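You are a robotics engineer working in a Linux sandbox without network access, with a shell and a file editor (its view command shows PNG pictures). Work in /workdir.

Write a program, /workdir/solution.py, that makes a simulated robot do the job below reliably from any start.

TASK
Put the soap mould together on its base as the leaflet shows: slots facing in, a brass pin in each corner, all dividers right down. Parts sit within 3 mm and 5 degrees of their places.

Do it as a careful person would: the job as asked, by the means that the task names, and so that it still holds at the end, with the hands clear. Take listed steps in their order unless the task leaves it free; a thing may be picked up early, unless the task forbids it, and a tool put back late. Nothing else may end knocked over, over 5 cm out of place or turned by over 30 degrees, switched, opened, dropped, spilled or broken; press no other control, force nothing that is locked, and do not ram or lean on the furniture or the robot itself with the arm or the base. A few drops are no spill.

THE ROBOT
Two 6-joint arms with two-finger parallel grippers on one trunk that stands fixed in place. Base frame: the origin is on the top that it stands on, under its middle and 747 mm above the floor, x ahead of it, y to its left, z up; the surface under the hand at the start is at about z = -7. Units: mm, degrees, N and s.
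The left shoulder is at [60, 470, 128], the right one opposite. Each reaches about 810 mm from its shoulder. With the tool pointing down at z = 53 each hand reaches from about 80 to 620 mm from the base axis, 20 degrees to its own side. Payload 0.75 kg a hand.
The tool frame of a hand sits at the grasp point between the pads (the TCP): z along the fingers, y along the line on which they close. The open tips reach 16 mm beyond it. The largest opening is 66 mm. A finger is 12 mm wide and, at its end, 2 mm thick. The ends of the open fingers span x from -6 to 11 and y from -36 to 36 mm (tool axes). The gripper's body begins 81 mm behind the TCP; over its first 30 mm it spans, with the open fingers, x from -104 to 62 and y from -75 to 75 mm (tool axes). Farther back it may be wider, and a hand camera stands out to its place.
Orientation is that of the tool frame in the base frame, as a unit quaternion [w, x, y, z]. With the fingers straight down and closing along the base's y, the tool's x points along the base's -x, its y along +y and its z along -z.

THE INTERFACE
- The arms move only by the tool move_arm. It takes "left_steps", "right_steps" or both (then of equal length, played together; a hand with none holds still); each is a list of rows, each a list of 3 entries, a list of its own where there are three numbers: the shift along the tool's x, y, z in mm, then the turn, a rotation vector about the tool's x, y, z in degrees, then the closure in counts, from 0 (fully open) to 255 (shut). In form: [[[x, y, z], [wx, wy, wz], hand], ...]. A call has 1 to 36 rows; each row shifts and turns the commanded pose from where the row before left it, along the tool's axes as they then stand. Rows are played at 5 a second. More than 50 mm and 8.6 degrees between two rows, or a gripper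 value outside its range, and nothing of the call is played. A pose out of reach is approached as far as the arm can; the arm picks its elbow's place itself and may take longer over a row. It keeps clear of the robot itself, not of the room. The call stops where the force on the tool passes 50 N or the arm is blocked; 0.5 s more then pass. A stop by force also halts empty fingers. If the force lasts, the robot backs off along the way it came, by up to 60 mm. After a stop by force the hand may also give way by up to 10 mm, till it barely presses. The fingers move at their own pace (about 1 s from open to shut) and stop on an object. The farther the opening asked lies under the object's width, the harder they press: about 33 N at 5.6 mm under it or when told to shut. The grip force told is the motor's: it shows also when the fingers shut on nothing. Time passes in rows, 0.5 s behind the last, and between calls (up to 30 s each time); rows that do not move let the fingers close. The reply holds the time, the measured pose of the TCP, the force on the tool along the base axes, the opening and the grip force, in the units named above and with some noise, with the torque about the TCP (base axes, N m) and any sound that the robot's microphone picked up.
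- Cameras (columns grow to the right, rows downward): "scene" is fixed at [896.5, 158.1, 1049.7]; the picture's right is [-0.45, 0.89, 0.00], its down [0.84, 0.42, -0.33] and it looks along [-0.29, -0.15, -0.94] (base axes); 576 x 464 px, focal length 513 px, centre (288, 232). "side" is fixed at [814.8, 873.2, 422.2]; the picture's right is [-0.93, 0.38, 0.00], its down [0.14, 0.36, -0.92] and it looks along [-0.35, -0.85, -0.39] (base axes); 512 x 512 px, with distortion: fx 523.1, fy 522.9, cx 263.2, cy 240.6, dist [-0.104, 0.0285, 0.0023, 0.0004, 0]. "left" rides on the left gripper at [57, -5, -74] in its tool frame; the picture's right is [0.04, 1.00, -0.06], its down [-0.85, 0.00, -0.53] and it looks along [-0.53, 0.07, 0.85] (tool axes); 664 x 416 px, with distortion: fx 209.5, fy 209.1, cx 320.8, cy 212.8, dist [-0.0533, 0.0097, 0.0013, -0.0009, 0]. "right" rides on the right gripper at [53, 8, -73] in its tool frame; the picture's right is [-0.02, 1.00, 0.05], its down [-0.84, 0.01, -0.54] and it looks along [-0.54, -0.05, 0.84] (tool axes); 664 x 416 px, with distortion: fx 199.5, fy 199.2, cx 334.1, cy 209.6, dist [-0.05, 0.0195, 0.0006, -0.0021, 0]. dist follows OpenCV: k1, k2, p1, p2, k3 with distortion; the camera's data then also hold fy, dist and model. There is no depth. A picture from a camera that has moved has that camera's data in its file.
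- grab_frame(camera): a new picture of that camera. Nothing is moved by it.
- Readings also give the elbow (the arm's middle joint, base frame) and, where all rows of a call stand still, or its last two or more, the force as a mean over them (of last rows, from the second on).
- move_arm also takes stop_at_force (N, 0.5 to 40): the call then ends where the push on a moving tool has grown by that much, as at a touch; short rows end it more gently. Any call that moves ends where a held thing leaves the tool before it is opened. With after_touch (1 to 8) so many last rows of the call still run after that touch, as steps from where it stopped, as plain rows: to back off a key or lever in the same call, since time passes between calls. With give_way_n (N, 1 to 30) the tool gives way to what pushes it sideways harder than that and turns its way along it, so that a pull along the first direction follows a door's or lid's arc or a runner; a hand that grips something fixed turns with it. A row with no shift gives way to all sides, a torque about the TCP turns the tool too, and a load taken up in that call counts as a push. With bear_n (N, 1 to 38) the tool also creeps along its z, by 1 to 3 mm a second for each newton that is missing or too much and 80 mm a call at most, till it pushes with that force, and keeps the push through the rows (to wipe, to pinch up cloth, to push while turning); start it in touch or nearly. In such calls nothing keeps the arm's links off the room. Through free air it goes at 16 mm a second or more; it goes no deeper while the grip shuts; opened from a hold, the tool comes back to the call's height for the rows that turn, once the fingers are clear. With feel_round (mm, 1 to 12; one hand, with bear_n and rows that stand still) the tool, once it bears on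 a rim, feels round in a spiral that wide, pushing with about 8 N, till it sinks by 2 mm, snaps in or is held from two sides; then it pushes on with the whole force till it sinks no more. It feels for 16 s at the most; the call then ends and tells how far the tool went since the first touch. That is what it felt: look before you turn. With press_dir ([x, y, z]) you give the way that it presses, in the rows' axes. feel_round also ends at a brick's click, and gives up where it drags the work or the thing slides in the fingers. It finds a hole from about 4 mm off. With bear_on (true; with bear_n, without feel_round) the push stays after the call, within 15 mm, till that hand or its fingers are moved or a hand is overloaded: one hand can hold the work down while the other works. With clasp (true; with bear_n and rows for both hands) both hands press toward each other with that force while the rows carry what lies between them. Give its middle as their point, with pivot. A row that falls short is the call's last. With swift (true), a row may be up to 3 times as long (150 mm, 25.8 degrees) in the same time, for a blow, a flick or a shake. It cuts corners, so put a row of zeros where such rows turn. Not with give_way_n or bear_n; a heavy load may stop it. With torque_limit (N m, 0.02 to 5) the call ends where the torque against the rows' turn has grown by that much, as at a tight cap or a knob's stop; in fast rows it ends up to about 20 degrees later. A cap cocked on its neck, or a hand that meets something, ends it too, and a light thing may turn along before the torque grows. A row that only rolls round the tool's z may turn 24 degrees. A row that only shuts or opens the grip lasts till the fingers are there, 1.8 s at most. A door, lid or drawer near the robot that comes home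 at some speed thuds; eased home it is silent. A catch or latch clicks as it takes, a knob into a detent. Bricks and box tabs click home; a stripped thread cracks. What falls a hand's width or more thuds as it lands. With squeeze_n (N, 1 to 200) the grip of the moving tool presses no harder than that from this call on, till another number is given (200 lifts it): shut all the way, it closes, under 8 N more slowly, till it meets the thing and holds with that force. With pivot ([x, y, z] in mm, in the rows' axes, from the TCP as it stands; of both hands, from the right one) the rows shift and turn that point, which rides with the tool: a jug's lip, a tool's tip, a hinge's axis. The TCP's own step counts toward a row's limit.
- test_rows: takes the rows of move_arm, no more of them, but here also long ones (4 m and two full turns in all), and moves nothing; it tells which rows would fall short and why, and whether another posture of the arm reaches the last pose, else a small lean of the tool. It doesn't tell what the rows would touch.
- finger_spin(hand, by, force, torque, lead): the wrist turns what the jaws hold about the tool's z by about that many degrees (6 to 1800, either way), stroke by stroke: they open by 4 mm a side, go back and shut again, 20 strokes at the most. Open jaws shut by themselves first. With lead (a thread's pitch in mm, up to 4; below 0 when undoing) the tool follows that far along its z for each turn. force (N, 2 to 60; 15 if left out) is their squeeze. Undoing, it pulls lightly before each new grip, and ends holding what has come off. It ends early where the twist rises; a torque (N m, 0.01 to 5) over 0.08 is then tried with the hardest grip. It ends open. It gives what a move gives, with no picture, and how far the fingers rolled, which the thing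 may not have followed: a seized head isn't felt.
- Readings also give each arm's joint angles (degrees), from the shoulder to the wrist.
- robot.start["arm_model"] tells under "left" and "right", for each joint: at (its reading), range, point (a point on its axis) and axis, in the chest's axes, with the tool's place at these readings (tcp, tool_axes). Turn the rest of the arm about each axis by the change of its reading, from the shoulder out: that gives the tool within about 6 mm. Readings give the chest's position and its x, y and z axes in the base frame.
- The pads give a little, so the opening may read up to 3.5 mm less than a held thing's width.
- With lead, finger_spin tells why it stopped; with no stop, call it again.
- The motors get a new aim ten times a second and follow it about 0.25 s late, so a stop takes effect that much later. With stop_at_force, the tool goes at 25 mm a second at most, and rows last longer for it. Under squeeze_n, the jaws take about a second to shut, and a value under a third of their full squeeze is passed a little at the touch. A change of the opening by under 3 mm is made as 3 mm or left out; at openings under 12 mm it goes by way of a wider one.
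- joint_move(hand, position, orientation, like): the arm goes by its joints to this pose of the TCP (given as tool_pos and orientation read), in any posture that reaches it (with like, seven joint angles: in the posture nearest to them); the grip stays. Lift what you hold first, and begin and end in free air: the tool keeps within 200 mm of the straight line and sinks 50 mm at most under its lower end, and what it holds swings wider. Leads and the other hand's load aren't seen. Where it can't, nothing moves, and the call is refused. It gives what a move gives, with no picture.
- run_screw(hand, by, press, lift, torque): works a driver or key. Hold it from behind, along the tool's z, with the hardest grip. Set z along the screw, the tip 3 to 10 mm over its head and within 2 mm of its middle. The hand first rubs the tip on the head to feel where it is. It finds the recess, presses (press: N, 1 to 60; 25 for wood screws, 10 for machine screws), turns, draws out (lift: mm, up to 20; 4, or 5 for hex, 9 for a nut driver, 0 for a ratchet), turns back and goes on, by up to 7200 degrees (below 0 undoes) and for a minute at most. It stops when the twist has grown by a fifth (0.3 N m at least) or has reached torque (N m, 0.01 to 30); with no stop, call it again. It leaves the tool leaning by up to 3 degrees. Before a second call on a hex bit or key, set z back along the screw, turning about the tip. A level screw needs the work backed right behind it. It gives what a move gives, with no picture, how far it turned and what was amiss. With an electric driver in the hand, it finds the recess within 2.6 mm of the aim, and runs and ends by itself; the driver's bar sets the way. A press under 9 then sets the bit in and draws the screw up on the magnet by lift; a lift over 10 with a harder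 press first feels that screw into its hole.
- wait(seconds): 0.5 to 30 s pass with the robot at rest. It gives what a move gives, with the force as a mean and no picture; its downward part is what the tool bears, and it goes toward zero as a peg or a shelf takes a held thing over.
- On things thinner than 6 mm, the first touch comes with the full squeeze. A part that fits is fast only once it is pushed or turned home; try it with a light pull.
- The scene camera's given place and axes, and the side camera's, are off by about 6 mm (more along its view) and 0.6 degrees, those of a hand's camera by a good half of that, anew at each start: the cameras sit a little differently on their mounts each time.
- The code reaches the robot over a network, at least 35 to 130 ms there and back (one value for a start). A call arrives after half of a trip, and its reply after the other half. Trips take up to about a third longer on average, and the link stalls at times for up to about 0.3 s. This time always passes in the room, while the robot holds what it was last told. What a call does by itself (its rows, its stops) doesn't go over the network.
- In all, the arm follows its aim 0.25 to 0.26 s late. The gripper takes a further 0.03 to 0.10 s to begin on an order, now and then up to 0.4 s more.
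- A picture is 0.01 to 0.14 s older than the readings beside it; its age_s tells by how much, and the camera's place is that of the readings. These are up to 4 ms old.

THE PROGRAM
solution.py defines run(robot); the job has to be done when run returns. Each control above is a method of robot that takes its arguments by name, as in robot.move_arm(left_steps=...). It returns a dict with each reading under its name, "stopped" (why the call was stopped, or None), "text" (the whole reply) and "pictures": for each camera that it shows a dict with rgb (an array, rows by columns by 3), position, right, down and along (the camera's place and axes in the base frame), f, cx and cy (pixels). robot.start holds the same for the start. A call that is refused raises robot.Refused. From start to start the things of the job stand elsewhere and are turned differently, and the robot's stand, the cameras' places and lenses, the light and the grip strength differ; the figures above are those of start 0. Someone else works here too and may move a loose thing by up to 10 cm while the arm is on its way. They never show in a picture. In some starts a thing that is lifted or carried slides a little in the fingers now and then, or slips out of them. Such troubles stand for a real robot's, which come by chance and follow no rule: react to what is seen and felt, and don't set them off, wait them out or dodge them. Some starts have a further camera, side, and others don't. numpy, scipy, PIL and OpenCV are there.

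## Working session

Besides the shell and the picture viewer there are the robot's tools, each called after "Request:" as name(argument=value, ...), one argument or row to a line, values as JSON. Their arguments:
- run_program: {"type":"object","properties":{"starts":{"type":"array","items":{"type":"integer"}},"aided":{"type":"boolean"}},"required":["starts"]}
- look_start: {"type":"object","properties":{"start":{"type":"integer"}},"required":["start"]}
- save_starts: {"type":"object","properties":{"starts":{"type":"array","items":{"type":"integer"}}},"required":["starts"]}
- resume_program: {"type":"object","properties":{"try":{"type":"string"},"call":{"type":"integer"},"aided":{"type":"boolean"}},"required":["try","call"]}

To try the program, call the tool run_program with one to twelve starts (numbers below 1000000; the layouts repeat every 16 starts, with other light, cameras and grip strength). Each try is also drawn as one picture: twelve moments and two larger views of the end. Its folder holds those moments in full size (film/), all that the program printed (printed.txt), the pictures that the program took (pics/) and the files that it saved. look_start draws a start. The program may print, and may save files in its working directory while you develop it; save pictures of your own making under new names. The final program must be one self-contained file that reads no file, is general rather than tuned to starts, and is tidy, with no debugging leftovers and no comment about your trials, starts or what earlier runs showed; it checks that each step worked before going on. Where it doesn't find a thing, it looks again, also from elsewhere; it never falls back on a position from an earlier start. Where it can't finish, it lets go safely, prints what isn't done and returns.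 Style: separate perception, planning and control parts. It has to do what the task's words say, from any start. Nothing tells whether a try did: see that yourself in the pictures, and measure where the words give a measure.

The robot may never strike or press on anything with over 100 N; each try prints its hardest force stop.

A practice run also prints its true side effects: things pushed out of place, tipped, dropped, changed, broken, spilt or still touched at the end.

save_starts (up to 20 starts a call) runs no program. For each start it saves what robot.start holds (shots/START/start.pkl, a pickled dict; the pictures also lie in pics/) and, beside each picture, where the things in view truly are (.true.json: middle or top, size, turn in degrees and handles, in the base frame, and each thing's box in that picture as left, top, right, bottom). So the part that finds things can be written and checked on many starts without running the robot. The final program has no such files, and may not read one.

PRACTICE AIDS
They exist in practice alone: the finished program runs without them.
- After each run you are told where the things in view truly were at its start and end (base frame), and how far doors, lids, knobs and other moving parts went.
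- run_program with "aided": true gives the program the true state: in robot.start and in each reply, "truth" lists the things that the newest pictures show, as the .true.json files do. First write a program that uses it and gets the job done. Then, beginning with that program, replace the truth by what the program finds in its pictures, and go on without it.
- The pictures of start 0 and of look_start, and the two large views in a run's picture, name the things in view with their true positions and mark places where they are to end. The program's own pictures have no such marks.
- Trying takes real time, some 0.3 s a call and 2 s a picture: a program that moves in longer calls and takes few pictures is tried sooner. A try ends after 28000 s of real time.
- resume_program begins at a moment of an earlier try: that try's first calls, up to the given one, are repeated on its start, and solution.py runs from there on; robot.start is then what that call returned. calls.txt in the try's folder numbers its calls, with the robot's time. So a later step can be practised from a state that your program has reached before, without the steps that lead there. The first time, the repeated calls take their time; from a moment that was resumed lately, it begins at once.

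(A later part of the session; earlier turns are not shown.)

```bash
cd /workdir && cat runs/015_start16/log.txt | cut -c1-220; echo; cat runs/015_start20/log.txt | cut -c1-220
```

```text
   0     0 SURVEY
  42   124  FIND_MISSING 
  42   124  o001 missing []
  42   124   known: ll(225,-21,127;0) bb(542,-20,17;0) wb(517,-340,2;0) pb(451,295,17;0) lw(534,-390,32;0) lw(550,-439,32;1) sw(502,-292,32;0) sw(485,-243,32;0) ld(518,-341,30;0) cd(392,292,40;0) cd(488,298,40;0) cd(440,
  42   124 DRAW_BASE
  42   124  BEST_POSE
  42   124    home [541.7 -19.8 29.7]/-150/0 target [502.9 -10.1 29.7]/-128/0 [40.5 11.2]
  42   124  DRAG_BASE left [-144.9 -72.7 17.3]/-90/145 [508.6 -11.9 29.7]/-129/0
  44   160   o002 ev 0.60 0.71 d [-0.1 -0.9 0.0 -0.0 0.0 -0.2] root [-0.2 -0.0 -1.0]
  53   174   o003 ev 0.64 0.72 d [-11.5 3.0 0.0 -0.0 -0.0 -4.8] root [0.3 0.6 -0.9]
  53   174   base [500.5 -4.2 29.7]/-134/0
  53   174 FILL_ONE long wall
  53   174  PICK cost 0.3
  53   174   PICK right long wall@[550.3 -438.6 32.1] g(pad[0.0 0.0 33.2] z[0.5 0.0 -0.9] x[-0.9 0.0 -0.5] w17.1)
  56   183    o004 ev 0.56 0.71 d [-1.5 -0.2 1.0 -0.5 0.5 -0.2] root [-1.0 -0.1 -0.4]
  61   188    o005 ev 0.43 0.66 d [-0.5 -0.2 0.2 -0.2 0.2 -0.4] root [-1.0 -0.2 -0.5]
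  64   192    TAKE long wall@[548.3 -438.9 33.4] g(pad[0.0 0.0 33.2] z[0.5 0.0 -0.9] x[-0.9 0.0 -0.5] w17.1)
  65   194      width 16.80 inhand [-0.2 0.0 -1.2 0.0 -0.1 0.0]
  67   197    o006 ev 0.32 0.43 d [-1.0 0.0 1.8 0.0 -0.8 0.1] root [-1.2 -0.3 -0.5]
  67   197  INSERT right seat(long wall 0,74)
  68   201   POST_WATCHER right seat(long wall 0,74)
  69   207     dist [123, 202] q [38.1 43.3 53.9 5.3 54.4 -10.5]
  71   207   o007 ev 0.53 0.78 d [0.5 0.5 -0.6 -0.7 -0.0 0.3] root [-0.5 -0.4 -0.5] [-1.4 0.1 0.9] rel [-2.8 0.8 20.6 0.9 0.2 0.3]
  76   211   o008 ev 0.46 0.77 d [0.0 0.1 -0.1 0.2 -0.1 -0.2] root [-0.5 -0.6 -0.3] [-1.4 0.1 1.0] rel [-0.1 -2.0 12.6 -0.1 -0.2 -0.1]
  79   213   o009 ev 0.61 0.81 d [-0.1 -0.1 -0.0 -0.1 -0.0 0.2] root [-0.7 -0.6 -0.2] [-1.4 -0.0 1.2] rel [-0.3 -0.0 4.9 0.2 -0.3 -0.4]
  82   215   o010 ev 0.60 0.71 d [0.1 0.1 -0.0 -0.1 0.0 -0.0] root [-0.7 -0.4 -0.2] [-1.4 -0.0 1.1] rel [-1.7 -0.2 17.3 0.3 0.2 -0.6]
  87   219   o011 ev 0.46 0.76 d [-0.2 0.0 0.1 0.1 0.0 -0.1] root [-0.7 -0.7 -0.3] [-1.4 0.0 1.1] rel [-0.1 -1.8 12.5 -0.0 0.0 -0.3]
  90   221   o012 ev 0.55 0.81 d [-0.4 -0.2 0.4 0.1 -0.4 0.2] root [-0.8 -0.8 0.0] [-1.4 -0.1 1.2] rel [1.0 -0.8 5.4 0.4 -0.7 -0.4]
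  93   223   o013 ev 0.60 0.78 d [-0.0 0.2 0.1 -0.6 -0.1 0.2] root [-0.7 -1.0 0.6] [-1.4 0.1 1.0] rel [1.2 -0.7 19.8 0.9 -0.9 -0.2]
  96   224   o014 ev 0.47 0.77 d [0.0 0.0 0.0 0.2 0.0 -0.2] root [-0.8 -1.1 -0.2] [-1.4 0.0 1.2] rel [0.2 -1.8 11.5 -0.3 -0.1 0.0]
  99   227   o015 ev 0.56 0.79 d [-0.0 -0.2 -0.1 0.2 -0.9 0.0] root [-1.1 -0.9 0.3] [-1.3 -0.1 1.3] rel [1.0 -0.0 4.6 -0.2 -1.4 -0.2]
 102   229   o016 ev 0.48 0.76 d [0.1 0.1 -0.1 -0.2 0.1 0.1] root [-1.2 -0.6 0.3] [-1.3 -0.1 1.0] rel [0.0 -0.6 17.7 -0.2 -1.3 -0.5]
 105   230   o017 ev 0.50 0.78 d [-0.1 0.0 0.1 0.1 -0.0 -0.1] root [-1.0 -0.9 0.2] [-1.3 -0.0 1.0] rel [-0.5 -1.8 11.2 -0.3 0.0 0.3]
 108   232   o018 ev 0.56 0.77 d [-0.1 -0.1 0.2 0.1 -1.1 0.0] root [-1.1 -0.9 -0.1] [-1.4 -0.1 1.3] rel [1.0 -0.2 4.5 0.2 -1.3 -0.4]
 111   234   o019 ev 0.55 0.76 d [0.1 0.0 -0.2 -0.3 0.2 0.2] root [-1.4 -0.7 -0.2] [-1.3 -0.2 1.1] rel [-1.5 -0.2 18.0 0.5 -1.1 -0.6]
 111   234   TROUBLE the long wall does not go in
 112   236 END cpu 67 lw- lw- sw- sw- pp- pp- pp- pp- ld- cd- cd- cd- cd-

   0     0 SURVEY
  47   149  FIND_MISSING 
  47   149  o001 missing ['pin']
  47   149   known: ll(190,-88,126;0) bb(459,-40,11;0) wb(465,-393,-3;0) pb(469,246,11;0) lw(445,-487,25;0) lw(456,-440,25;0) sw(485,-299,25;0) sw(485,-348,25;1) ld(466,-393,23;0) cd(355,259,34;0) cd(460,248,33;0) cd(427
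  47   149 TAKE_STOCK [538.6 235.8 2.5]
  56   204  FIND_MISSING 
  56   204  o002 missing []
  56   204   known: ll(190,-88,126;0) bb(459,-40,11;0) wb(465,-393,-3;0) pb(469,246,11;0) lw(445,-487,25;0) lw(456,-440,25;0) sw(485,-299,25;0) sw(485,-348,25;1) ld(466,-393,23;0) cd(356,259,33;0) cd(460,248,33;0) cd(427
  56   204 DRAW_BASE
  56   204  BEST_POSE
  56   204    home [459.2 -40.5 23.2]/110/0 target [430.1 -21.1 23.2]/88/0 [17.5 10.0]
  56   204  DRAG_BASE right [-118.4 88.5 15.5]/-0/180 [429.8 -18.4 23.2]/89/0
  58   215   o003 ev 0.42 0.56 d [-0.2 -0.5 -0.0 0.0 -0.0 0.2] root [-0.2 0.2 0.3]
  67   230   o004 ev 0.60 0.67 d [-4.2 -3.4 -0.0 0.0 0.0 2.7] root [-0.2 0.8 0.9]
  67   230   base [428.0 -25.1 23.2]/92/0
  67   230 FILL_ONE long wall
  67   230  PICK cost 0.0
  67   230   PICK right long wall@[455.5 -440.4 25.2] g(pad[0.0 0.0 31.0] z[0.0 0.0 -1.0] x[-1.0 0.0 -0.0] w16.0)
  69   236    o005 ev 0.57 0.66 d [-0.0 -0.1 0.4 -0.5 0.0 -0.0] root [-0.6 0.3 0.2]
  71   237    o006 ev 0.60 0.66 d [-0.0 0.0 0.1 -0.1 0.1 -0.0] root [-0.7 0.1 -0.2]
  73   240    TAKE long wall@[455.5 -440.5 25.7] g(pad[0.0 0.0 31.0] z[0.0 0.0 -1.0] x[-1.0 0.0 -0.0] w16.0)
  74   242      width 15.40 inhand [-0.0 0.0 0.3 0.0 -0.2 0.0]
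  76   245    o007 ev 0.46 0.58 d [0.0 0.1 0.7 0.6 -0.2 0.0] root [-0.8 0.3 -0.2]
  76   245  INSERT right seat(long wall 0,74)
  77   251   POST_WATCHER right seat(long wall 0,74)
  78   258     dist [138, 253] q [56.4 37.4 61.5 -0.0 80.5 144.2]
  80   258   o008 ev 0.73 0.75 d [-0.1 -0.1 0.1 0.2 0.0 -0.0] root [1.3 1.0 -0.7] [1.2 1.0 -0.7] rel [-2.2 -0.3 19.4 -0.4 0.0 0.0]
  86   263   o009 ev 0.57 0.76 d [0.0 -0.0 0.1 -0.0 -0.0 0.0] root [1.1 1.2 -0.5] [1.2 0.9 -0.9] rel [0.3 -2.2 10.3 -0.0 -0.2 -0.1]
  92   268   o010 ev 0.57 0.75 d [-0.1 -0.0 0.0 -0.0 0.0 -0.0] root [1.3 1.3 -0.6] [1.1 0.9 -0.9] rel [0.2 -1.3 10.9 0.1 0.1 0.1]
  95   270   o011 ev 0.70 0.76 d [0.1 -0.0 -0.1 0.1 0.0 -0.0] root [1.2 1.2 -0.6] [1.0 1.0 -1.0] rel [-1.2 -0.9 3.5 -0.0 0.1 0.1]
  98   272   o012 ev 0.70 0.71 d [0.1 0.0 -0.1 0.2 -0.1 0.1] root [1.2 1.2 -0.7] [1.0 1.0 -1.0] rel [-0.8 -0.0 0.6 -0.2 -0.1 -0.1]
 103   277   o013 ev 0.77 0.71 d [0.0 -0.0 -0.1 0.0 -0.0 -0.0] root [1.2 1.3 -0.3] [1.0 1.0 -1.0] rel [-0.8 -0.0 0.5 -0.2 -0.2 -0.1]
 104   284 FILL_ONE long wall
 104   284  PICK cost 0.5
 104   284   PICK right long wall@[445.5 -487.4 25.3] g(pad[0.0 0.0 31.0] z[0.5 0.0 -0.9] x[-0.9 0.0 -0.5] w16.0)
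 106   289    o014 ev 0.75 0.87 d [0.1 0.3 0.7 0.1 0.0 -0.2] root [-0.4 0.6 0.5]
 108   291    o015 ev 0.66 0.84 d [-0.1 -0.0 0.1 0.1 0.1 -0.0] root [-0.4 0.1 0.9]
 110   294    TAKE long wall@[445.5 -487.1 26.0] g(pad[0.0 0.0 31.0] z[0.5 0.0 -0.9] x[-0.9 0.0 -0.5] w16.0)
 111   296      width 15.20 inhand [-0.3 0.0 -0.8 0.0 0.2 0.0]
 113   298    o016 ev 0.34 0.47 d [-0.7 0.1 0.3 0.4 -0.3 -0.3] root [-0.5 0.4 0.9]
 113   298  INSERT right seat(long wall 0,-74)
 114   304   POST_WATCHER right seat(long wall 0,-74)
 115   310     dist [124, 252] q [37.8 48.7 45.7 25.9 69.2 -59.8]
 117   310   o017 ev 0.57 0.81 d [1.4 -0.2 2.3 -0.1 -0.1 0.3] root [1.2 -0.1 -0.5] [1.5 -0.6 0.1] rel [0.3 -1.0 19.6 -0.0 -0.1 -0.3]
 120   312   o018 ev 0.52 0.80 d [0.0 0.0 0.0 0.1 0.0 -0.1] root [1.3 -0.1 -0.3] [1.5 -0.6 0.1] rel [-0.2 -1.1 10.8 -0.0 0.1 -0.1]
 123   314   o019 ev 0.67 0.80 d [0.0 -0.0 -0.0 0.2 -0.1 -0.1] root [1.4 -0.1 -0.6] [1.5 -0.7 0.1] rel [0.5 -1.0 1.4 -0.1 -0.1 -0.1]
 126   316   o020 ev 0.66 0.80 d [0.0 -0.0 -0.0 0.1 0.4 -0.1] root [1.4 -0.1 -0.2] [1.4 -0.7 0.1] rel [0.4 -0.4 0.3 -0.4 0.0 -0.1]
 131   320   o021 ev 0.81 0.76 d [-0.1 0.2 -0.3 -0.2 -0.1 -0.1] root [1.5 -0.1 -0.2] [1.3 -0.6 0.1] rel [-0.2 -0.3 0.5 -0.6 0.1 -0.0]
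 132   326 FILL_ONE short wall
 132   326  PICK cost 0.0
 132   326   PICK right short wall@[485.5 -299.5 25.3] g(pad[-13.0 0.0 31.0] z[0.0 0.0 -1.0] x[-1.0 0.0 -0.0] w16.0)
 134   332    o022 ev 0.76 0.75 d [0.5 0.0 0.3 -0.3 -0.3 -0.2] root [0.1 0.2 0.2]
 137   335    o023 ev 0.76 0.75 d [-0.0 -0.1 0.0 0.0 0.1 -0.0] root [0.2 0.1 0.1]
 139   338    TAKE short wall@[486.0 -299.5 25.6] g(pad[-13.0 0.0 31.0] z[0.0 0.0 -1.0] x[-1.0 0.0 -0.0] w16.0)
 140   340      width 15.00 inhand [-0.3 0.0 -1.0 0.0 -0.0 0.0]
 142   342    o024 ev 0.29 0.44 d [0.1 0.1 -0.1 0.1 0.1 0.1] root [0.1 0.2 0.1]
 142   342  INSERT right seat(short wall -121,0)
 143   345   POST_WATCHER right seat(short wall -121,0)
 144   351     dist [158, 262] q [41.7 27.6 75.0 0.3 76.9 39.9]
 146   351   o025 ev 0.61 0.77 d [-0.5 -0.0 -0.2 -0.4 7.9 -0.1] root [-0.5 -0.0 0.1] [0.9 -0.3 1.3] rel [-4.0 1.8 38.5 0.6 7.6 -0.5]
 152   357   o026 ev 0.20 0.83 d [2.0 -0.3 1.6 -0.8 6.3 -0.8] root [-0.6 0.0 0.1] [0.9 -0.3 1.3] rel [-9.3 -1.6 23.7 0.5 9.8 0.8]
 152   357   TROUBLE the short wall or the mould is not where it should be
 153   359 END cpu 75 lw[0.3 0.7 0.3] lw[1.4 0.7 0.5] sw- sw- pp- pp- pp- pp- ld- cd- cd- cd- cd-
```

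```bash
cd /workdir && python mont.py v/a.png 1 0.7 runs/015_start20/o025.jpg runs/015_start20/o026.jpg && cat mont.py crop.py
```

```text
import sys,cv2,numpy as np
out=sys.argv[1]; cols=int(sys.argv[2]); sc=float(sys.argv[3]); fs=sys.argv[4:]
ims=[]
for f in fs:
    im=cv2.imread(f); im=cv2.resize(im,None,fx=sc,fy=sc,interpolation=cv2.INTER_CUBIC if sc>1 else cv2.INTER_AREA)
    cv2.putText(im,'/'.join(f.split('/')[-3:]).replace('/pics',''),(5,15),0,0.45,(0,255,255),1); ims.append(im)
H=max(i.shape[0] for i in ims);W=max(i.shape[1] for i in ims)
ims=[cv2.copyMakeBorder(i,0,H-i.shape[0],0,W-i.shape[1],0) for i in ims]
while len(ims)%cols: ims.append(ims[0]*0)
cv2.imwrite(out,np.vstack([np.hstack(ims[i:i+cols]) for i in range(0,len(ims),cols)]))
import sys,cv2,numpy as np
# crop.py out scale cols file:x0,y0,x1,y1 ...
out=sys.argv[1]; sc=float(sys.argv[2]); cols=int(sys.argv[3]); ims=[]
for a in sys.argv[4:]:
    f,b=a.split(':'); x0,y0,x1,y1=map(int,b.split(','))
    ims.append(cv2.resize(cv2.imread(f)[y0:y1,x0:x1],None,fx=sc,fy=sc,interpolation=cv2.INTER_CUBIC))
H=max(i.shape[0] for i in ims);W=max(i.shape[1] for i in ims)
ims=[cv2.copyMakeBorder(i,0,H-i.shape[0],0,W-i.shape[1],0) for i in ims]
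while len(ims)%cols: ims.append(ims[0]*0)
cv2.imwrite(out,np.vstack([np.hstack(ims[i:i+cols]) for i in range(0,len(ims),cols)]))
```

View /workdir/v/a.png

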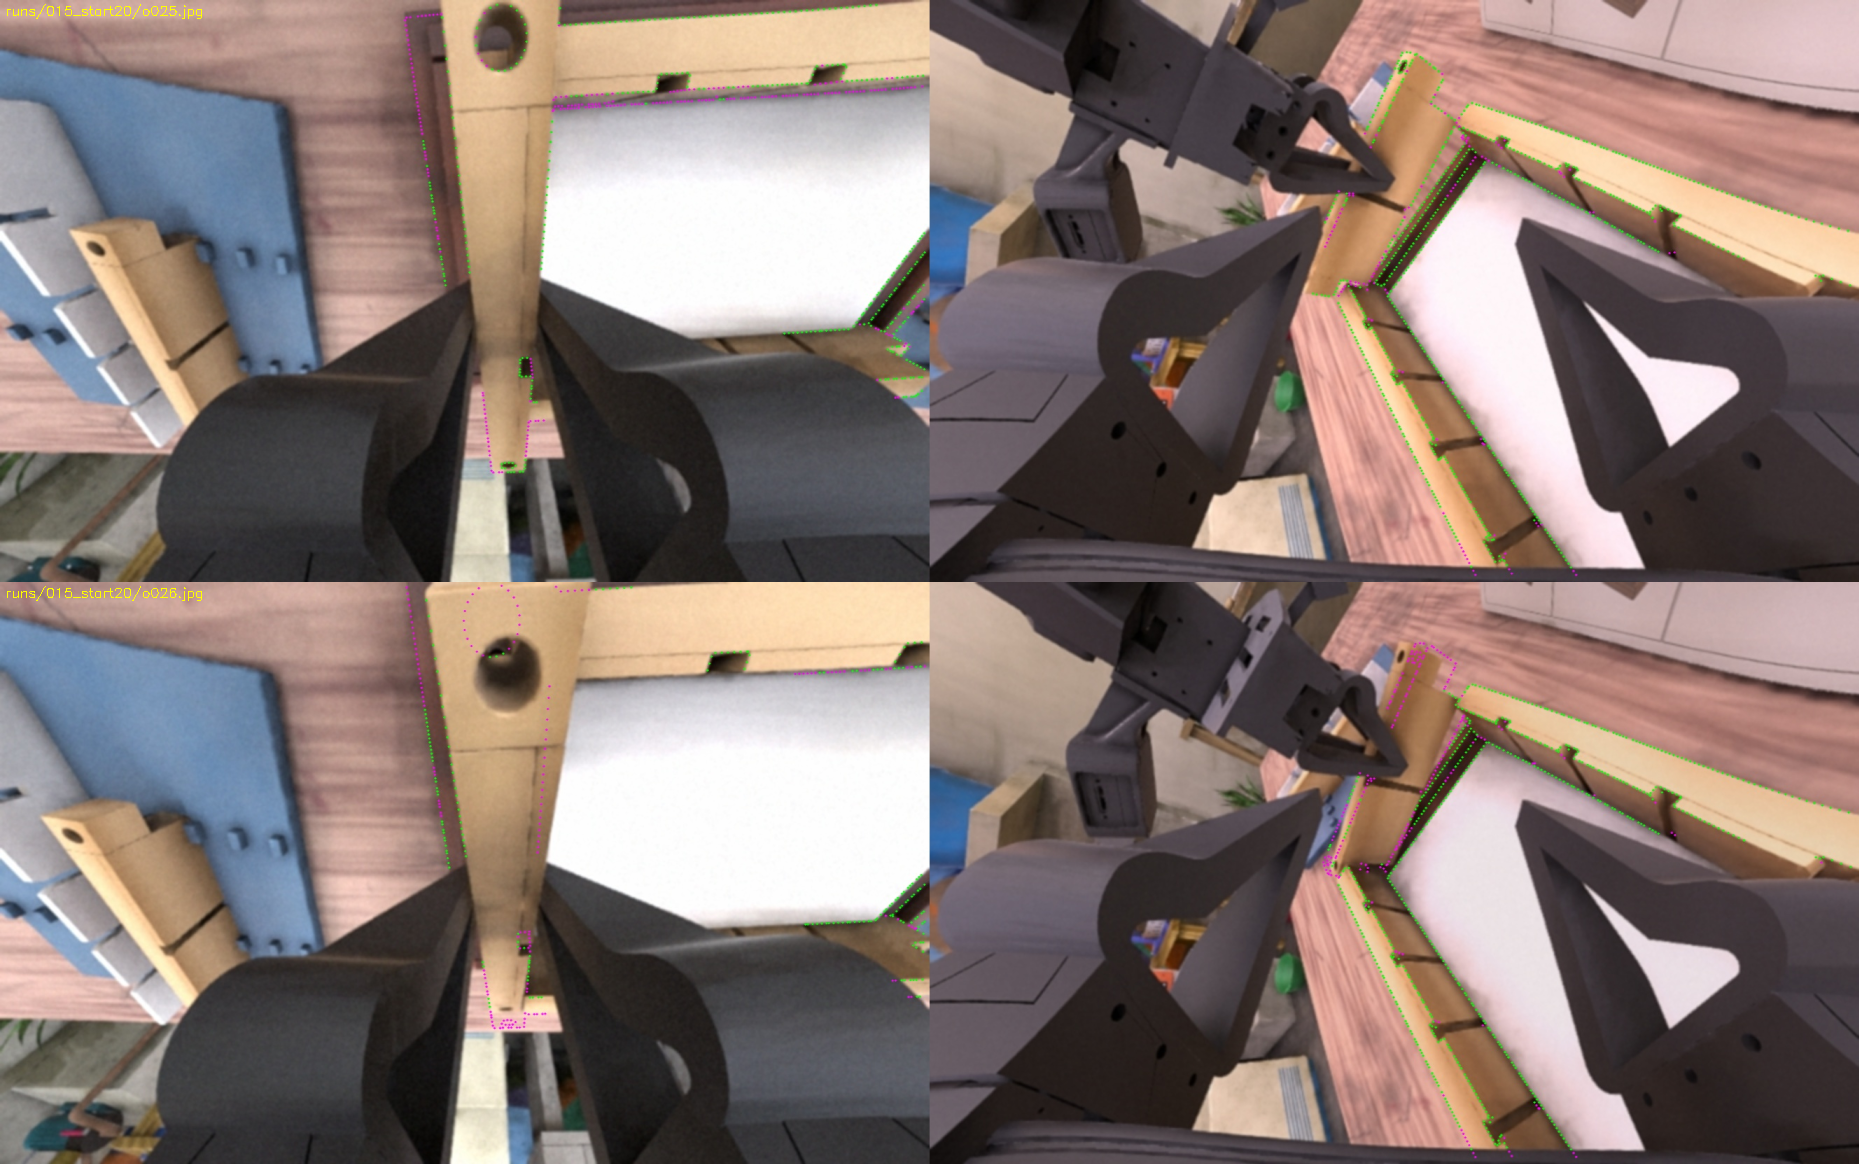

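```bash
cd /workdir && sed -n '/FILL_ONE short/,$p' runs/015_start23/log.txt | sed 's/ root \[[^r]*\(rel\|$\)/ \1/' | cut -c1-170
```

```text
 160   346 FILL_ONE short wall
 160   346  PICK cost 2.7
 160   346   PICK right short wall@[568.5 -125.9 32.7] g(pad[-41.5 0.0 30.6] z[0.6 0.0 -0.8] x[0.8 -0.0 0.6] w15.8)
 164   364    o028 ev 0.77 0.69 d [-0.0 0.1 0.1 -0.0 -0.2 -0.2] 
 166   366    o029 ev 0.78 0.64 d [0.0 0.2 -0.0 0.0 -0.1 -0.1] 
 169   370    TAKE short wall@[568.5 -125.7 32.8] g(pad[-41.5 0.0 30.6] z[0.6 0.0 -0.8] x[0.8 -0.0 0.6] w15.8)
 170   372      width 15.30 inhand [-0.1 0.0 0.5 0.0 -0.2 0.0]
 172   374    o030 ev 0.68 0.77 d [0.2 -0.0 0.0 -0.1 -0.3 -0.1] 
 172   374  HAND_OVER right left [450.0 0.0 144.7]/80/0 g(pad[12.9 0.0 30.6] z[-0.6 0.0 -0.8] x[-0.8 0.0 0.6] w15.8)
 177   390   o031 ev 0.61 0.77 d [0.1 0.1 -0.2 -0.2 -0.3 -0.2] 
 180   393   o032 ev 0.68 0.83 d [0.0 0.0 -0.0 -0.1 -0.1 -0.1] 
 182   396   TAKE short wall@[452.5 -0.4 166.3] g(pad[12.9 0.0 30.6] z[-0.6 0.0 -0.8] x[-0.8 0.0 0.6] w15.8)
 183   397     width 15.30 inhand [0.1 0.0 -0.6 0.0 -0.1 0.0]
 187   406   o033 ev 0.49 0.63 d [-0.3 0.3 0.1 0.2 -0.4 0.2] 
 187   406  INSERT left seat(short wall -121,0)
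 188   409   POST_WATCHER left seat(short wall -121,0)
 189   415     dist [157, 207] q [-22.7 39.4 64.3 -36.0 51.7 -118.4]
 191   415   o034 ev 0.70 0.75 d [-0.2 0.1 -0.1 -0.1 0.4 -0.1] rel [0.2 0.5 33.6 0.2 -0.1 0.3]
 197   420   o035 ev 0.61 0.79 d [0.3 0.0 -0.1 0.0 -0.0 -0.0] rel [-3.7 -2.4 30.9 -0.2 3.6 0.1]
 200   422   o036 ev 0.64 0.79 d [-0.0 0.0 0.0 -0.0 -0.1 -0.0] rel [-1.9 -1.3 28.7 0.1 3.1 0.1]
 206   429   o037 ev 0.69 0.69 d [0.0 -0.0 0.0 -0.1 -0.0 -0.0] rel [-0.4 -1.1 11.8 -0.1 0.0 -0.1]
 210   433   o038 ev 0.68 0.73 d [0.0 -0.0 -0.0 0.1 -0.2 0.1] rel [-0.4 -0.3 0.7 -0.3 -0.1 0.3]
 215   437   o039 ev 0.77 0.72 d [-0.0 0.3 -0.0 0.1 0.1 -0.0] rel [-0.6 -0.1 0.7 -0.1 0.0 0.3]
 216   444 FILL_ONE short wall
 216   444  PICK cost 3.7
 216   444   PICK right short wall@[569.1 -173.2 32.5] g(pad[-41.5 0.0 30.6] z[0.9 0.0 -0.5] x[-0.5 0.0 -0.9] w15.8)
 219   454    o040 ev 0.65 0.69 d [0.2 -0.2 0.1 -0.4 0.1 -0.1] 
 221   456    o041 ev 0.65 0.66 d [0.1 0.0 0.0 0.1 0.1 0.2] 
 223   459    TAKE short wall@[569.4 -173.4 32.6] g(pad[-41.5 0.0 30.6] z[0.9 0.0 -0.5] x[-0.5 0.0 -0.9] w15.8)
 224   461      width 15.30 inhand [-0.9 0.0 -0.5 0.0 0.1 0.0]
 226   463    o042 ev 0.52 0.65 d [-0.1 0.1 0.1 0.1 -0.4 0.1] 
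 226   463  HAND_OVER right left [387.7 -12.9 148.8]/80/35 g(pad[41.5 0.0 30.6] z[0.2 0.0 -1.0] x[-1.0 0.0 -0.2] w15.8)
 230   475   o043 ev 0.73 0.80 d [-0.1 -0.1 0.4 0.4 -0.1 0.1] 
 233   477   o044 ev 0.68 0.77 d [0.0 -0.0 -0.1 -0.0 0.0 0.0] 
 234   479   TAKE short wall@[388.3 0.9 166.6] g(pad[41.5 0.0 30.6] z[0.2 0.0 -1.0] x[-1.0 0.0 -0.2] w15.8)
 235   480     width 15.30 inhand [-0.1 0.0 -0.4 0.0 -0.1 0.0]
 239   489   o045 ev 0.60 0.69 d [-0.4 0.4 -0.1 0.6 0.1 -0.5] 
 239   489  INSERT left seat(short wall 121,0)
 240   496   POST_WATCHER left seat(short wall 121,0)
 241   504    !! right hand out of reach, approached as far as the arm can: row 34 (row 34: the arm would meet the robot's body; short by 24.0 mm and 0.0 degrees)
 242   505    !! right hand out of reach, approached as far as the arm can: row 1 (row 1: the arm would meet the robot's body; short by 15.0 mm and 0.0 degrees)
 242   505     dist [135, 472] q [-54.2 42.4 49.4 -2.1 78.5 15.0]
 244   505   o046 ev 0.91 0.80 d [-0.2 -0.1 0.1 0.1 0.0 0.1] rel [1.1 -2.5 33.0 0.0 0.1 -0.5]
 247   506   o047 ev 0.92 0.79 d [0.0 0.0 -0.0 0.0 0.0 -0.0] rel [-2.3 -1.2 29.2 0.3 3.2 0.4]
 253   513   o048 ev 0.93 0.81 d [0.1 -0.0 -0.1 0.1 0.1 -0.0] rel [-0.8 -1.9 10.5 -0.4 0.4 0.1]
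 257   516   o049 ev 0.93 0.84 d [-0.1 0.0 0.1 -0.1 0.2 0.1] rel [-0.0 0.2 0.9 0.0 -0.0 -0.1]
 259   521   press -2.00 moved [0.2 0.1 2.3]
 261   521   o050 ev 0.92 0.84 d [-0.0 0.0 -0.0 0.0 0.2 -0.0] rel [0.1 0.1 3.7 -0.3 0.2 -0.0]
 263   526   press -4.00 moved [-0.1 0.4 -2.3]
 265   526   o051 ev 0.94 0.83 d [0.2 -0.0 -0.1 0.3 -0.3 -0.0] rel [-0.9 0.0 1.1 -0.7 0.3 -0.0]
 267   530   press -8.00 moved [0.1 0.0 -0.1]
 269   530   o052 ev 0.92 0.83 d [-0.1 0.0 0.0 -0.2 -0.3 0.1] rel [-0.7 0.2 0.8 -0.6 0.1 -0.0]
 274   534   o053 ev 0.83 0.73 d [0.3 0.4 -1.0 0.5 -0.1 -0.0] rel [-0.2 0.5 0.7 -0.3 0.1 -0.0]
 275   542 FILL_ONE pin
 275   542  PICK cost 0.0
 275   542   PICK left pin@[522.8 332.3 44.6] g(pad[0.0 0.0 63.4] z[0.0 0.0 -1.0] x[-1.0 0.0 -0.0] w18.0)
 277   550    o054 ev 0.83 0.82 d [0.3 3.0 0.0 -0.4 -0.0 0.4] 
 282   556    o055 ev 0.51 0.81 d [0.4 0.4 0.0 -0.0 0.0 -0.0] 
 287   562    TAKE pin@[523.4 335.7 44.7] g(pad[0.0 0.0 63.4] z[0.0 0.0 -1.0] x[-1.0 0.0 -0.0] w18.0)
 288   564      width 16.40 inhand [0.2 0.0 1.1 0.0 -0.0 0.0]
 290   567    o056 ev 0.44 0.60 d [2.8 0.3 1.0 -0.1 0.4 0.0] 
 290   567  INSERT left seat(pin 121,-74)
 292   581   POST_WATCHER left seat(pin 121,-74)
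 293   586     dist [218, 237] q [-51.9 21.8 72.3 -0.3 86.0 106.4]
 295   586   o057 ev 0.66 0.76 d [0.5 0.1 -0.8 -0.8 0.1 -0.0] rel [-0.0 1.4 69.8 0.8 0.4 -0.0]
 299   590   o058 ev 0.64 0.76 d [0.2 0.1 -0.0 0.1 -0.3 0.0] rel [1.5 0.4 61.5 -0.1 -0.3 -0.0]
 302   591   o059 ev 0.64 0.77 d [0.0 0.1 0.1 0.2 -0.1 0.0] rel [0.6 -0.3 60.2 -0.1 -0.1 0.0]
 305   594   o060 ev 0.70 0.77 d [-0.1 -0.0 -0.1 -0.3 0.6 -0.0] rel [-0.8 -0.5 45.6 0.4 0.8 -0.0]
 309   599   o061 ev 0.54 0.80 d [0.0 0.1 -0.1 -0.1 0.2 0.0] rel [-0.3 0.5 2.1 0.7 0.1 -0.0]
 311   604   press -2.00 moved [0.1 -0.0 -0.0]
 313   604   o062 ev 0.54 0.80 d [0.2 0.1 -0.3 -0.1 0.5 0.0] rel [-1.2 1.0 2.3 0.9 0.9 -0.0]
 315   609   press -4.00 moved [-0.1 0.1 0.0]
 317   609   o063 ev 0.64 0.81 d [0.0 0.0 -0.0 -0.1 0.6 0.1] rel [-1.9 1.4 2.4 1.2 1.5 -0.0]
 319   613   press -8.00 moved [-0.3 0.3 -0.2]
 321   613   o064 ev 0.58 0.79 d [-0.0 -0.1 -0.2 -0.0 0.0 -0.0] rel [-2.0 1.2 2.4 1.4 1.9 -0.0]
 326   618   o065 ev 0.75 0.78 d [0.3 -0.0 0.1 0.5 0.1 0.0] rel [-1.8 1.5 2.4 1.9 2.0 -0.0]
 327   623 FILL_ONE pin
 327   623  PICK cost 1.9
 327   623   PICK left pin@[493.3 446.3 18.1] g(pad[0.0 0.0 63.4] z[-0.9 0.0 -0.3] x[0.3 -0.0 -0.9] w18.0)
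 329   632    o066 ev 0.88 0.54 d [0.1 -0.5 0.2 -0.1 -0.2 0.8] 
 331   634    o067 ev 0.90 0.54 d [0.1 0.1 -0.0 0.0 -0.1 0.0] 
 335   639    TAKE pin@[493.5 445.9 18.3] g(pad[0.0 0.0 63.4] z[-0.9 0.0 -0.3] x[0.3 -0.0 -0.9] w18.0)
 336   640      width 17.20 inhand [-0.0 0.0 -0.7 0.0 0.2 -0.0]
 338   643    o068 ev 0.83 0.91 d [0.2 0.6 0.4 -2.3 1.6 3.2] 
 338   643  INSERT left seat(pin -121,-74)
 339   650   POST_WATCHER left seat(pin -121,-74)
 340   656     dist [144, 287] q [-9.9 33.7 80.6 -80.1 65.9 105.4]
 342   656   o069 ev 0.86 0.89 d [-0.8 -0.2 2.3 0.4 1.3 -0.2] rel [4.5 1.5 71.2 -1.6 0.2 0.0]
 347   660   o070 ev 0.84 0.86 d [-0.0 0.0 0.1 0.1 0.3 -0.1] rel [0.2 0.5 60.6 -0.3 -0.1 0.0]
 350   663   o071 ev 0.82 0.84 d [-0.1 0.0 0.1 -0.8 0.2 -0.5] rel [0.3 0.6 45.2 -0.2 -0.2 -0.0]
 354   669   o072 ev 0.73 0.71 d [0.9 -0.0 -1.3 0.0 -0.2 -0.0] rel [-1.1 0.3 1.2 0.5 -0.1 -0.0]
 356   674   press -2.00 moved [0.3 -0.1 0.0]
 358   674   o073 ev 0.61 0.70 d [0.3 -0.1 -0.6 -0.0 -0.4 0.0] rel [-1.2 0.4 1.0 0.8 -0.3 0.0]
 360   678   press -4.00 moved [-0.0 -0.0 -0.1]
 362   678   o074 ev 0.63 0.70 d [0.1 -0.0 -0.3 0.0 -1.3 -0.1] rel [-0.8 1.6 1.0 2.2 -0.7 0.0]
 364   683   press -8.00 moved [0.2 0.1 -0.1]
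 366   683   o075 ev 0.59 0.70 d [-0.1 -0.0 -0.1 0.0 -0.8 0.0] rel [-0.7 2.7 1.1 3.2 -1.0 0.0]
 371   687   o076 ev 0.72 0.83 d [1.3 -0.3 0.4 -1.9 0.4 0.0] rel [0.5 1.3 1.2 1.2 -0.7 0.0]
 372   694 FILL_ONE pin
 372   694  PICK cost 2.1
 372   694   PICK left pin@[572.1 277.6 4.4] g(pad[-2.3 0.0 65.3] z[0.8 0.0 -0.6] x[-0.6 0.0 -0.8] w18.0)
 375   703    o077 ev 0.84 0.80 d [-0.0 -0.7 -0.1 0.9 0.1 0.3] 
 377   705    o078 ev 0.73 0.69 d [-0.3 -0.1 -0.0 0.0 0.0 -0.2] 
 380   710    TAKE pin@[571.8 276.8 4.2] g(pad[-2.3 0.0 65.3] z[0.8 0.0 -0.6] x[-0.6 0.0 -0.8] w18.0)
 381   711      width 16.20 inhand [-2.1 0.0 2.3 0.0 0.1 0.0]
 383   714    o079 ev 0.93 0.93 d [-1.0 0.6 -0.0 1.3 2.3 -1.0] 
 383   714  INSERT left seat(pin 121,74)
 384   721   POST_WATCHER left seat(pin 121,74)
 385   726     dist [176, 199] q [-62.5 22.2 87.4 45.9 28.8 -56.9]
 387   726   o080 ev 0.76 0.73 d [-1.2 -0.1 0.5 0.0 0.4 0.1] rel [3.4 0.1 70.2 -0.2 -0.1 0.0]
 393   732   o081 ev 0.73 0.73 d [-0.1 -0.0 0.0 -0.1 -0.1 0.1] rel [-0.0 0.5 60.0 0.3 0.2 -0.0]
 396   735   o082 ev 0.69 0.72 d [0.1 0.1 0.0 0.3 -0.6 0.1] rel [-0.9 -0.5 44.6 0.5 0.1 -0.0]
 400   740   o083 ev 0.66 0.64 d [0.1 0.1 0.7 -0.2 -2.3 0.1] rel [-1.2 3.0 2.5 2.2 1.5 -0.0]
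 402   745   press -2.00 moved [0.4 -0.3 0.1]
 404   745   o084 ev 0.70 0.66 d [0.4 0.3 0.0 -0.1 -1.6 -0.2] rel [-2.8 4.4 2.8 3.5 2.5 -0.1]
 406   749   press -4.00 moved [0.7 -0.0 0.1]
 408   749   o085 ev 0.69 0.67 d [0.1 0.0 0.0 0.1 -0.8 -0.1] rel [-3.8 5.5 2.9 4.2 3.0 -0.1]
 410   754   press -8.00 moved [-0.5 -0.4 0.1]
 412   754   o086 ev 0.76 0.66 d [-0.1 0.2 0.1 0.0 0.3 -0.1] rel [-3.6 5.4 2.9 3.9 3.1 -0.1]
 416   758   o087 ev 0.73 0.73 d [-0.9 -0.6 -0.5 0.1 5.3 0.4] rel [-0.6 1.3 67.3 -0.9 0.3 -0.0]
 422   764   o088 ev 0.71 0.74 d [0.1 -0.0 -0.0 -0.0 -0.2 0.1] rel [-0.5 0.6 60.8 0.1 0.1 -0.0]
 425   767   o089 ev 0.68 0.73 d [0.2 0.0 0.0 0.2 -0.6 0.2] rel [-0.8 0.7 44.3 0.5 0.3 0.0]
 429   772   o090 ev 0.68 0.67 d [0.2 0.1 0.2 -0.2 -1.8 0.0] rel [-1.5 3.1 2.5 2.1 1.2 -0.0]
 431   776   press -2.00 moved [0.2 -0.1 0.2]
 433   776   o091 ev 0.67 0.67 d [0.0 0.1 0.2 -0.1 -0.8 0.0] rel [-2.9 4.2 2.9 2.9 2.2 -0.1]
 435   781   press -4.00 moved [0.1 -0.1 -0.2]
 437   781   o092 ev 0.74 0.66 d [0.1 0.2 0.1 -0.3 -0.8 -0.0] rel [-4.1 4.9 2.8 3.6 3.1 -0.1]
 439   786   press -8.00 moved [-0.0 -0.1 -0.2]
 441   786   o093 ev 0.61 0.66 d [-0.0 -0.0 -0.2 0.2 0.6 -0.1] rel [-3.7 4.5 2.6 3.3 2.9 -0.1]
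 445   790   o094 ev 0.71 0.72 d [-0.4 -0.3 -0.1 0.5 4.5 0.1] rel [-1.3 1.8 68.2 -0.3 0.3 0.0]
 449   793   o095 ev 0.71 0.73 d [0.0 -0.0 -0.1 -0.0 -0.2 0.1] rel [-0.9 0.3 60.1 0.1 0.1 -0.0]
 452   796   o096 ev 0.70 0.73 d [-0.3 0.0 -0.2 0.2 -0.4 0.2] rel [-0.6 1.2 45.5 0.4 0.4 -0.0]
 456   801   o097 ev 0.76 0.67 d [0.3 0.1 0.4 -0.1 -2.9 -0.0] rel [-2.7 4.7 2.9 3.1 1.9 -0.1]
 458   806   press -2.00 moved [-0.1 0.2 0.0]
 460   806   o098 ev 0.70 0.66 d [0.1 -0.0 0.1 0.1 -0.8 -0.0] rel [-3.4 5.8 3.1 4.2 2.7 -0.1]
 462   810   press -4.00 moved [-0.3 0.2 0.2]
 464   810   o099 ev 0.70 0.66 d [0.0 0.1 -0.3 0.1 0.2 -0.1] rel [-3.6 5.4 3.6 4.2 3.1 -0.1]
 466   815   press -8.00 moved [-0.4 -0.3 -0.1]
 468   815   o100 ev 0.65 0.66 d [-0.0 -0.0 0.0 0.4 -0.4 -0.2] rel [-3.2 6.1 3.4 4.7 3.3 -0.1]
 472   819   o101 ev 0.74 0.73 d [-0.4 -0.2 -0.7 -0.3 5.5 0.5] rel [-0.2 0.2 67.8 -0.4 0.9 0.0]
 477   823   o102 ev 0.72 0.74 d [-0.1 -0.0 -0.1 -0.0 -0.0 0.1] rel [-0.1 0.0 60.8 0.0 -0.1 0.0]
 480   826   o103 ev 0.71 0.74 d [-0.3 0.1 0.3 0.4 -0.1 0.2] rel [-0.6 -0.6 44.4 -0.0 0.1 0.0]
 484   831   o104 ev 0.64 0.66 d [0.5 -0.0 0.7 0.0 -3.5 -0.0] rel [-1.9 4.1 3.0 3.3 1.9 -0.1]
 486   836   press -2.00 moved [-0.0 -0.2 0.1]
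 488   836   o105 ev 0.65 0.67 d [0.1 -0.0 0.1 0.4 -1.8 -0.3] rel [-2.9 6.3 3.6 5.0 3.1 -0.1]
 490   841   press -4.00 moved [-0.0 0.0 -0.2]
 492   841   o106 ev 0.72 0.67 d [0.0 -0.1 0.2 0.0 -0.7 0.0] rel [-3.6 7.2 3.5 5.6 3.8 -0.2]
 494   845   press -8.00 moved [-0.4 -0.3 -0.0]
 496   845   o107 ev 0.74 0.67 d [0.1 0.2 -0.1 -0.2 -0.1 0.0] rel [-3.9 7.1 3.5 5.8 4.5 -0.2]
 500   850   o108 ev 0.73 0.72 d [-0.5 -0.1 -0.9 -0.8 6.6 -0.1] rel [-1.6 0.5 67.2 -0.0 1.4 0.0]
 500   850   TROUBLE the pin does not go in
 500   850 END cpu 100 lw[0.7 0.9 0.1] lw[0.6 1.0 0.3] sw[0.3 1.2 0.3] sw[1.9 0.5 1.1] pp[0.9 1.2 1.4] pp- pp[1.4 2.4 2.8] pp- ld- cd- cd- cd- cd-
```

```bash
cd /workdir && python mont.py v/a.png 1 0.7 runs/015_start23/o086.jpg runs/015_start16/o009.jpg
```

```text
(no output)
```

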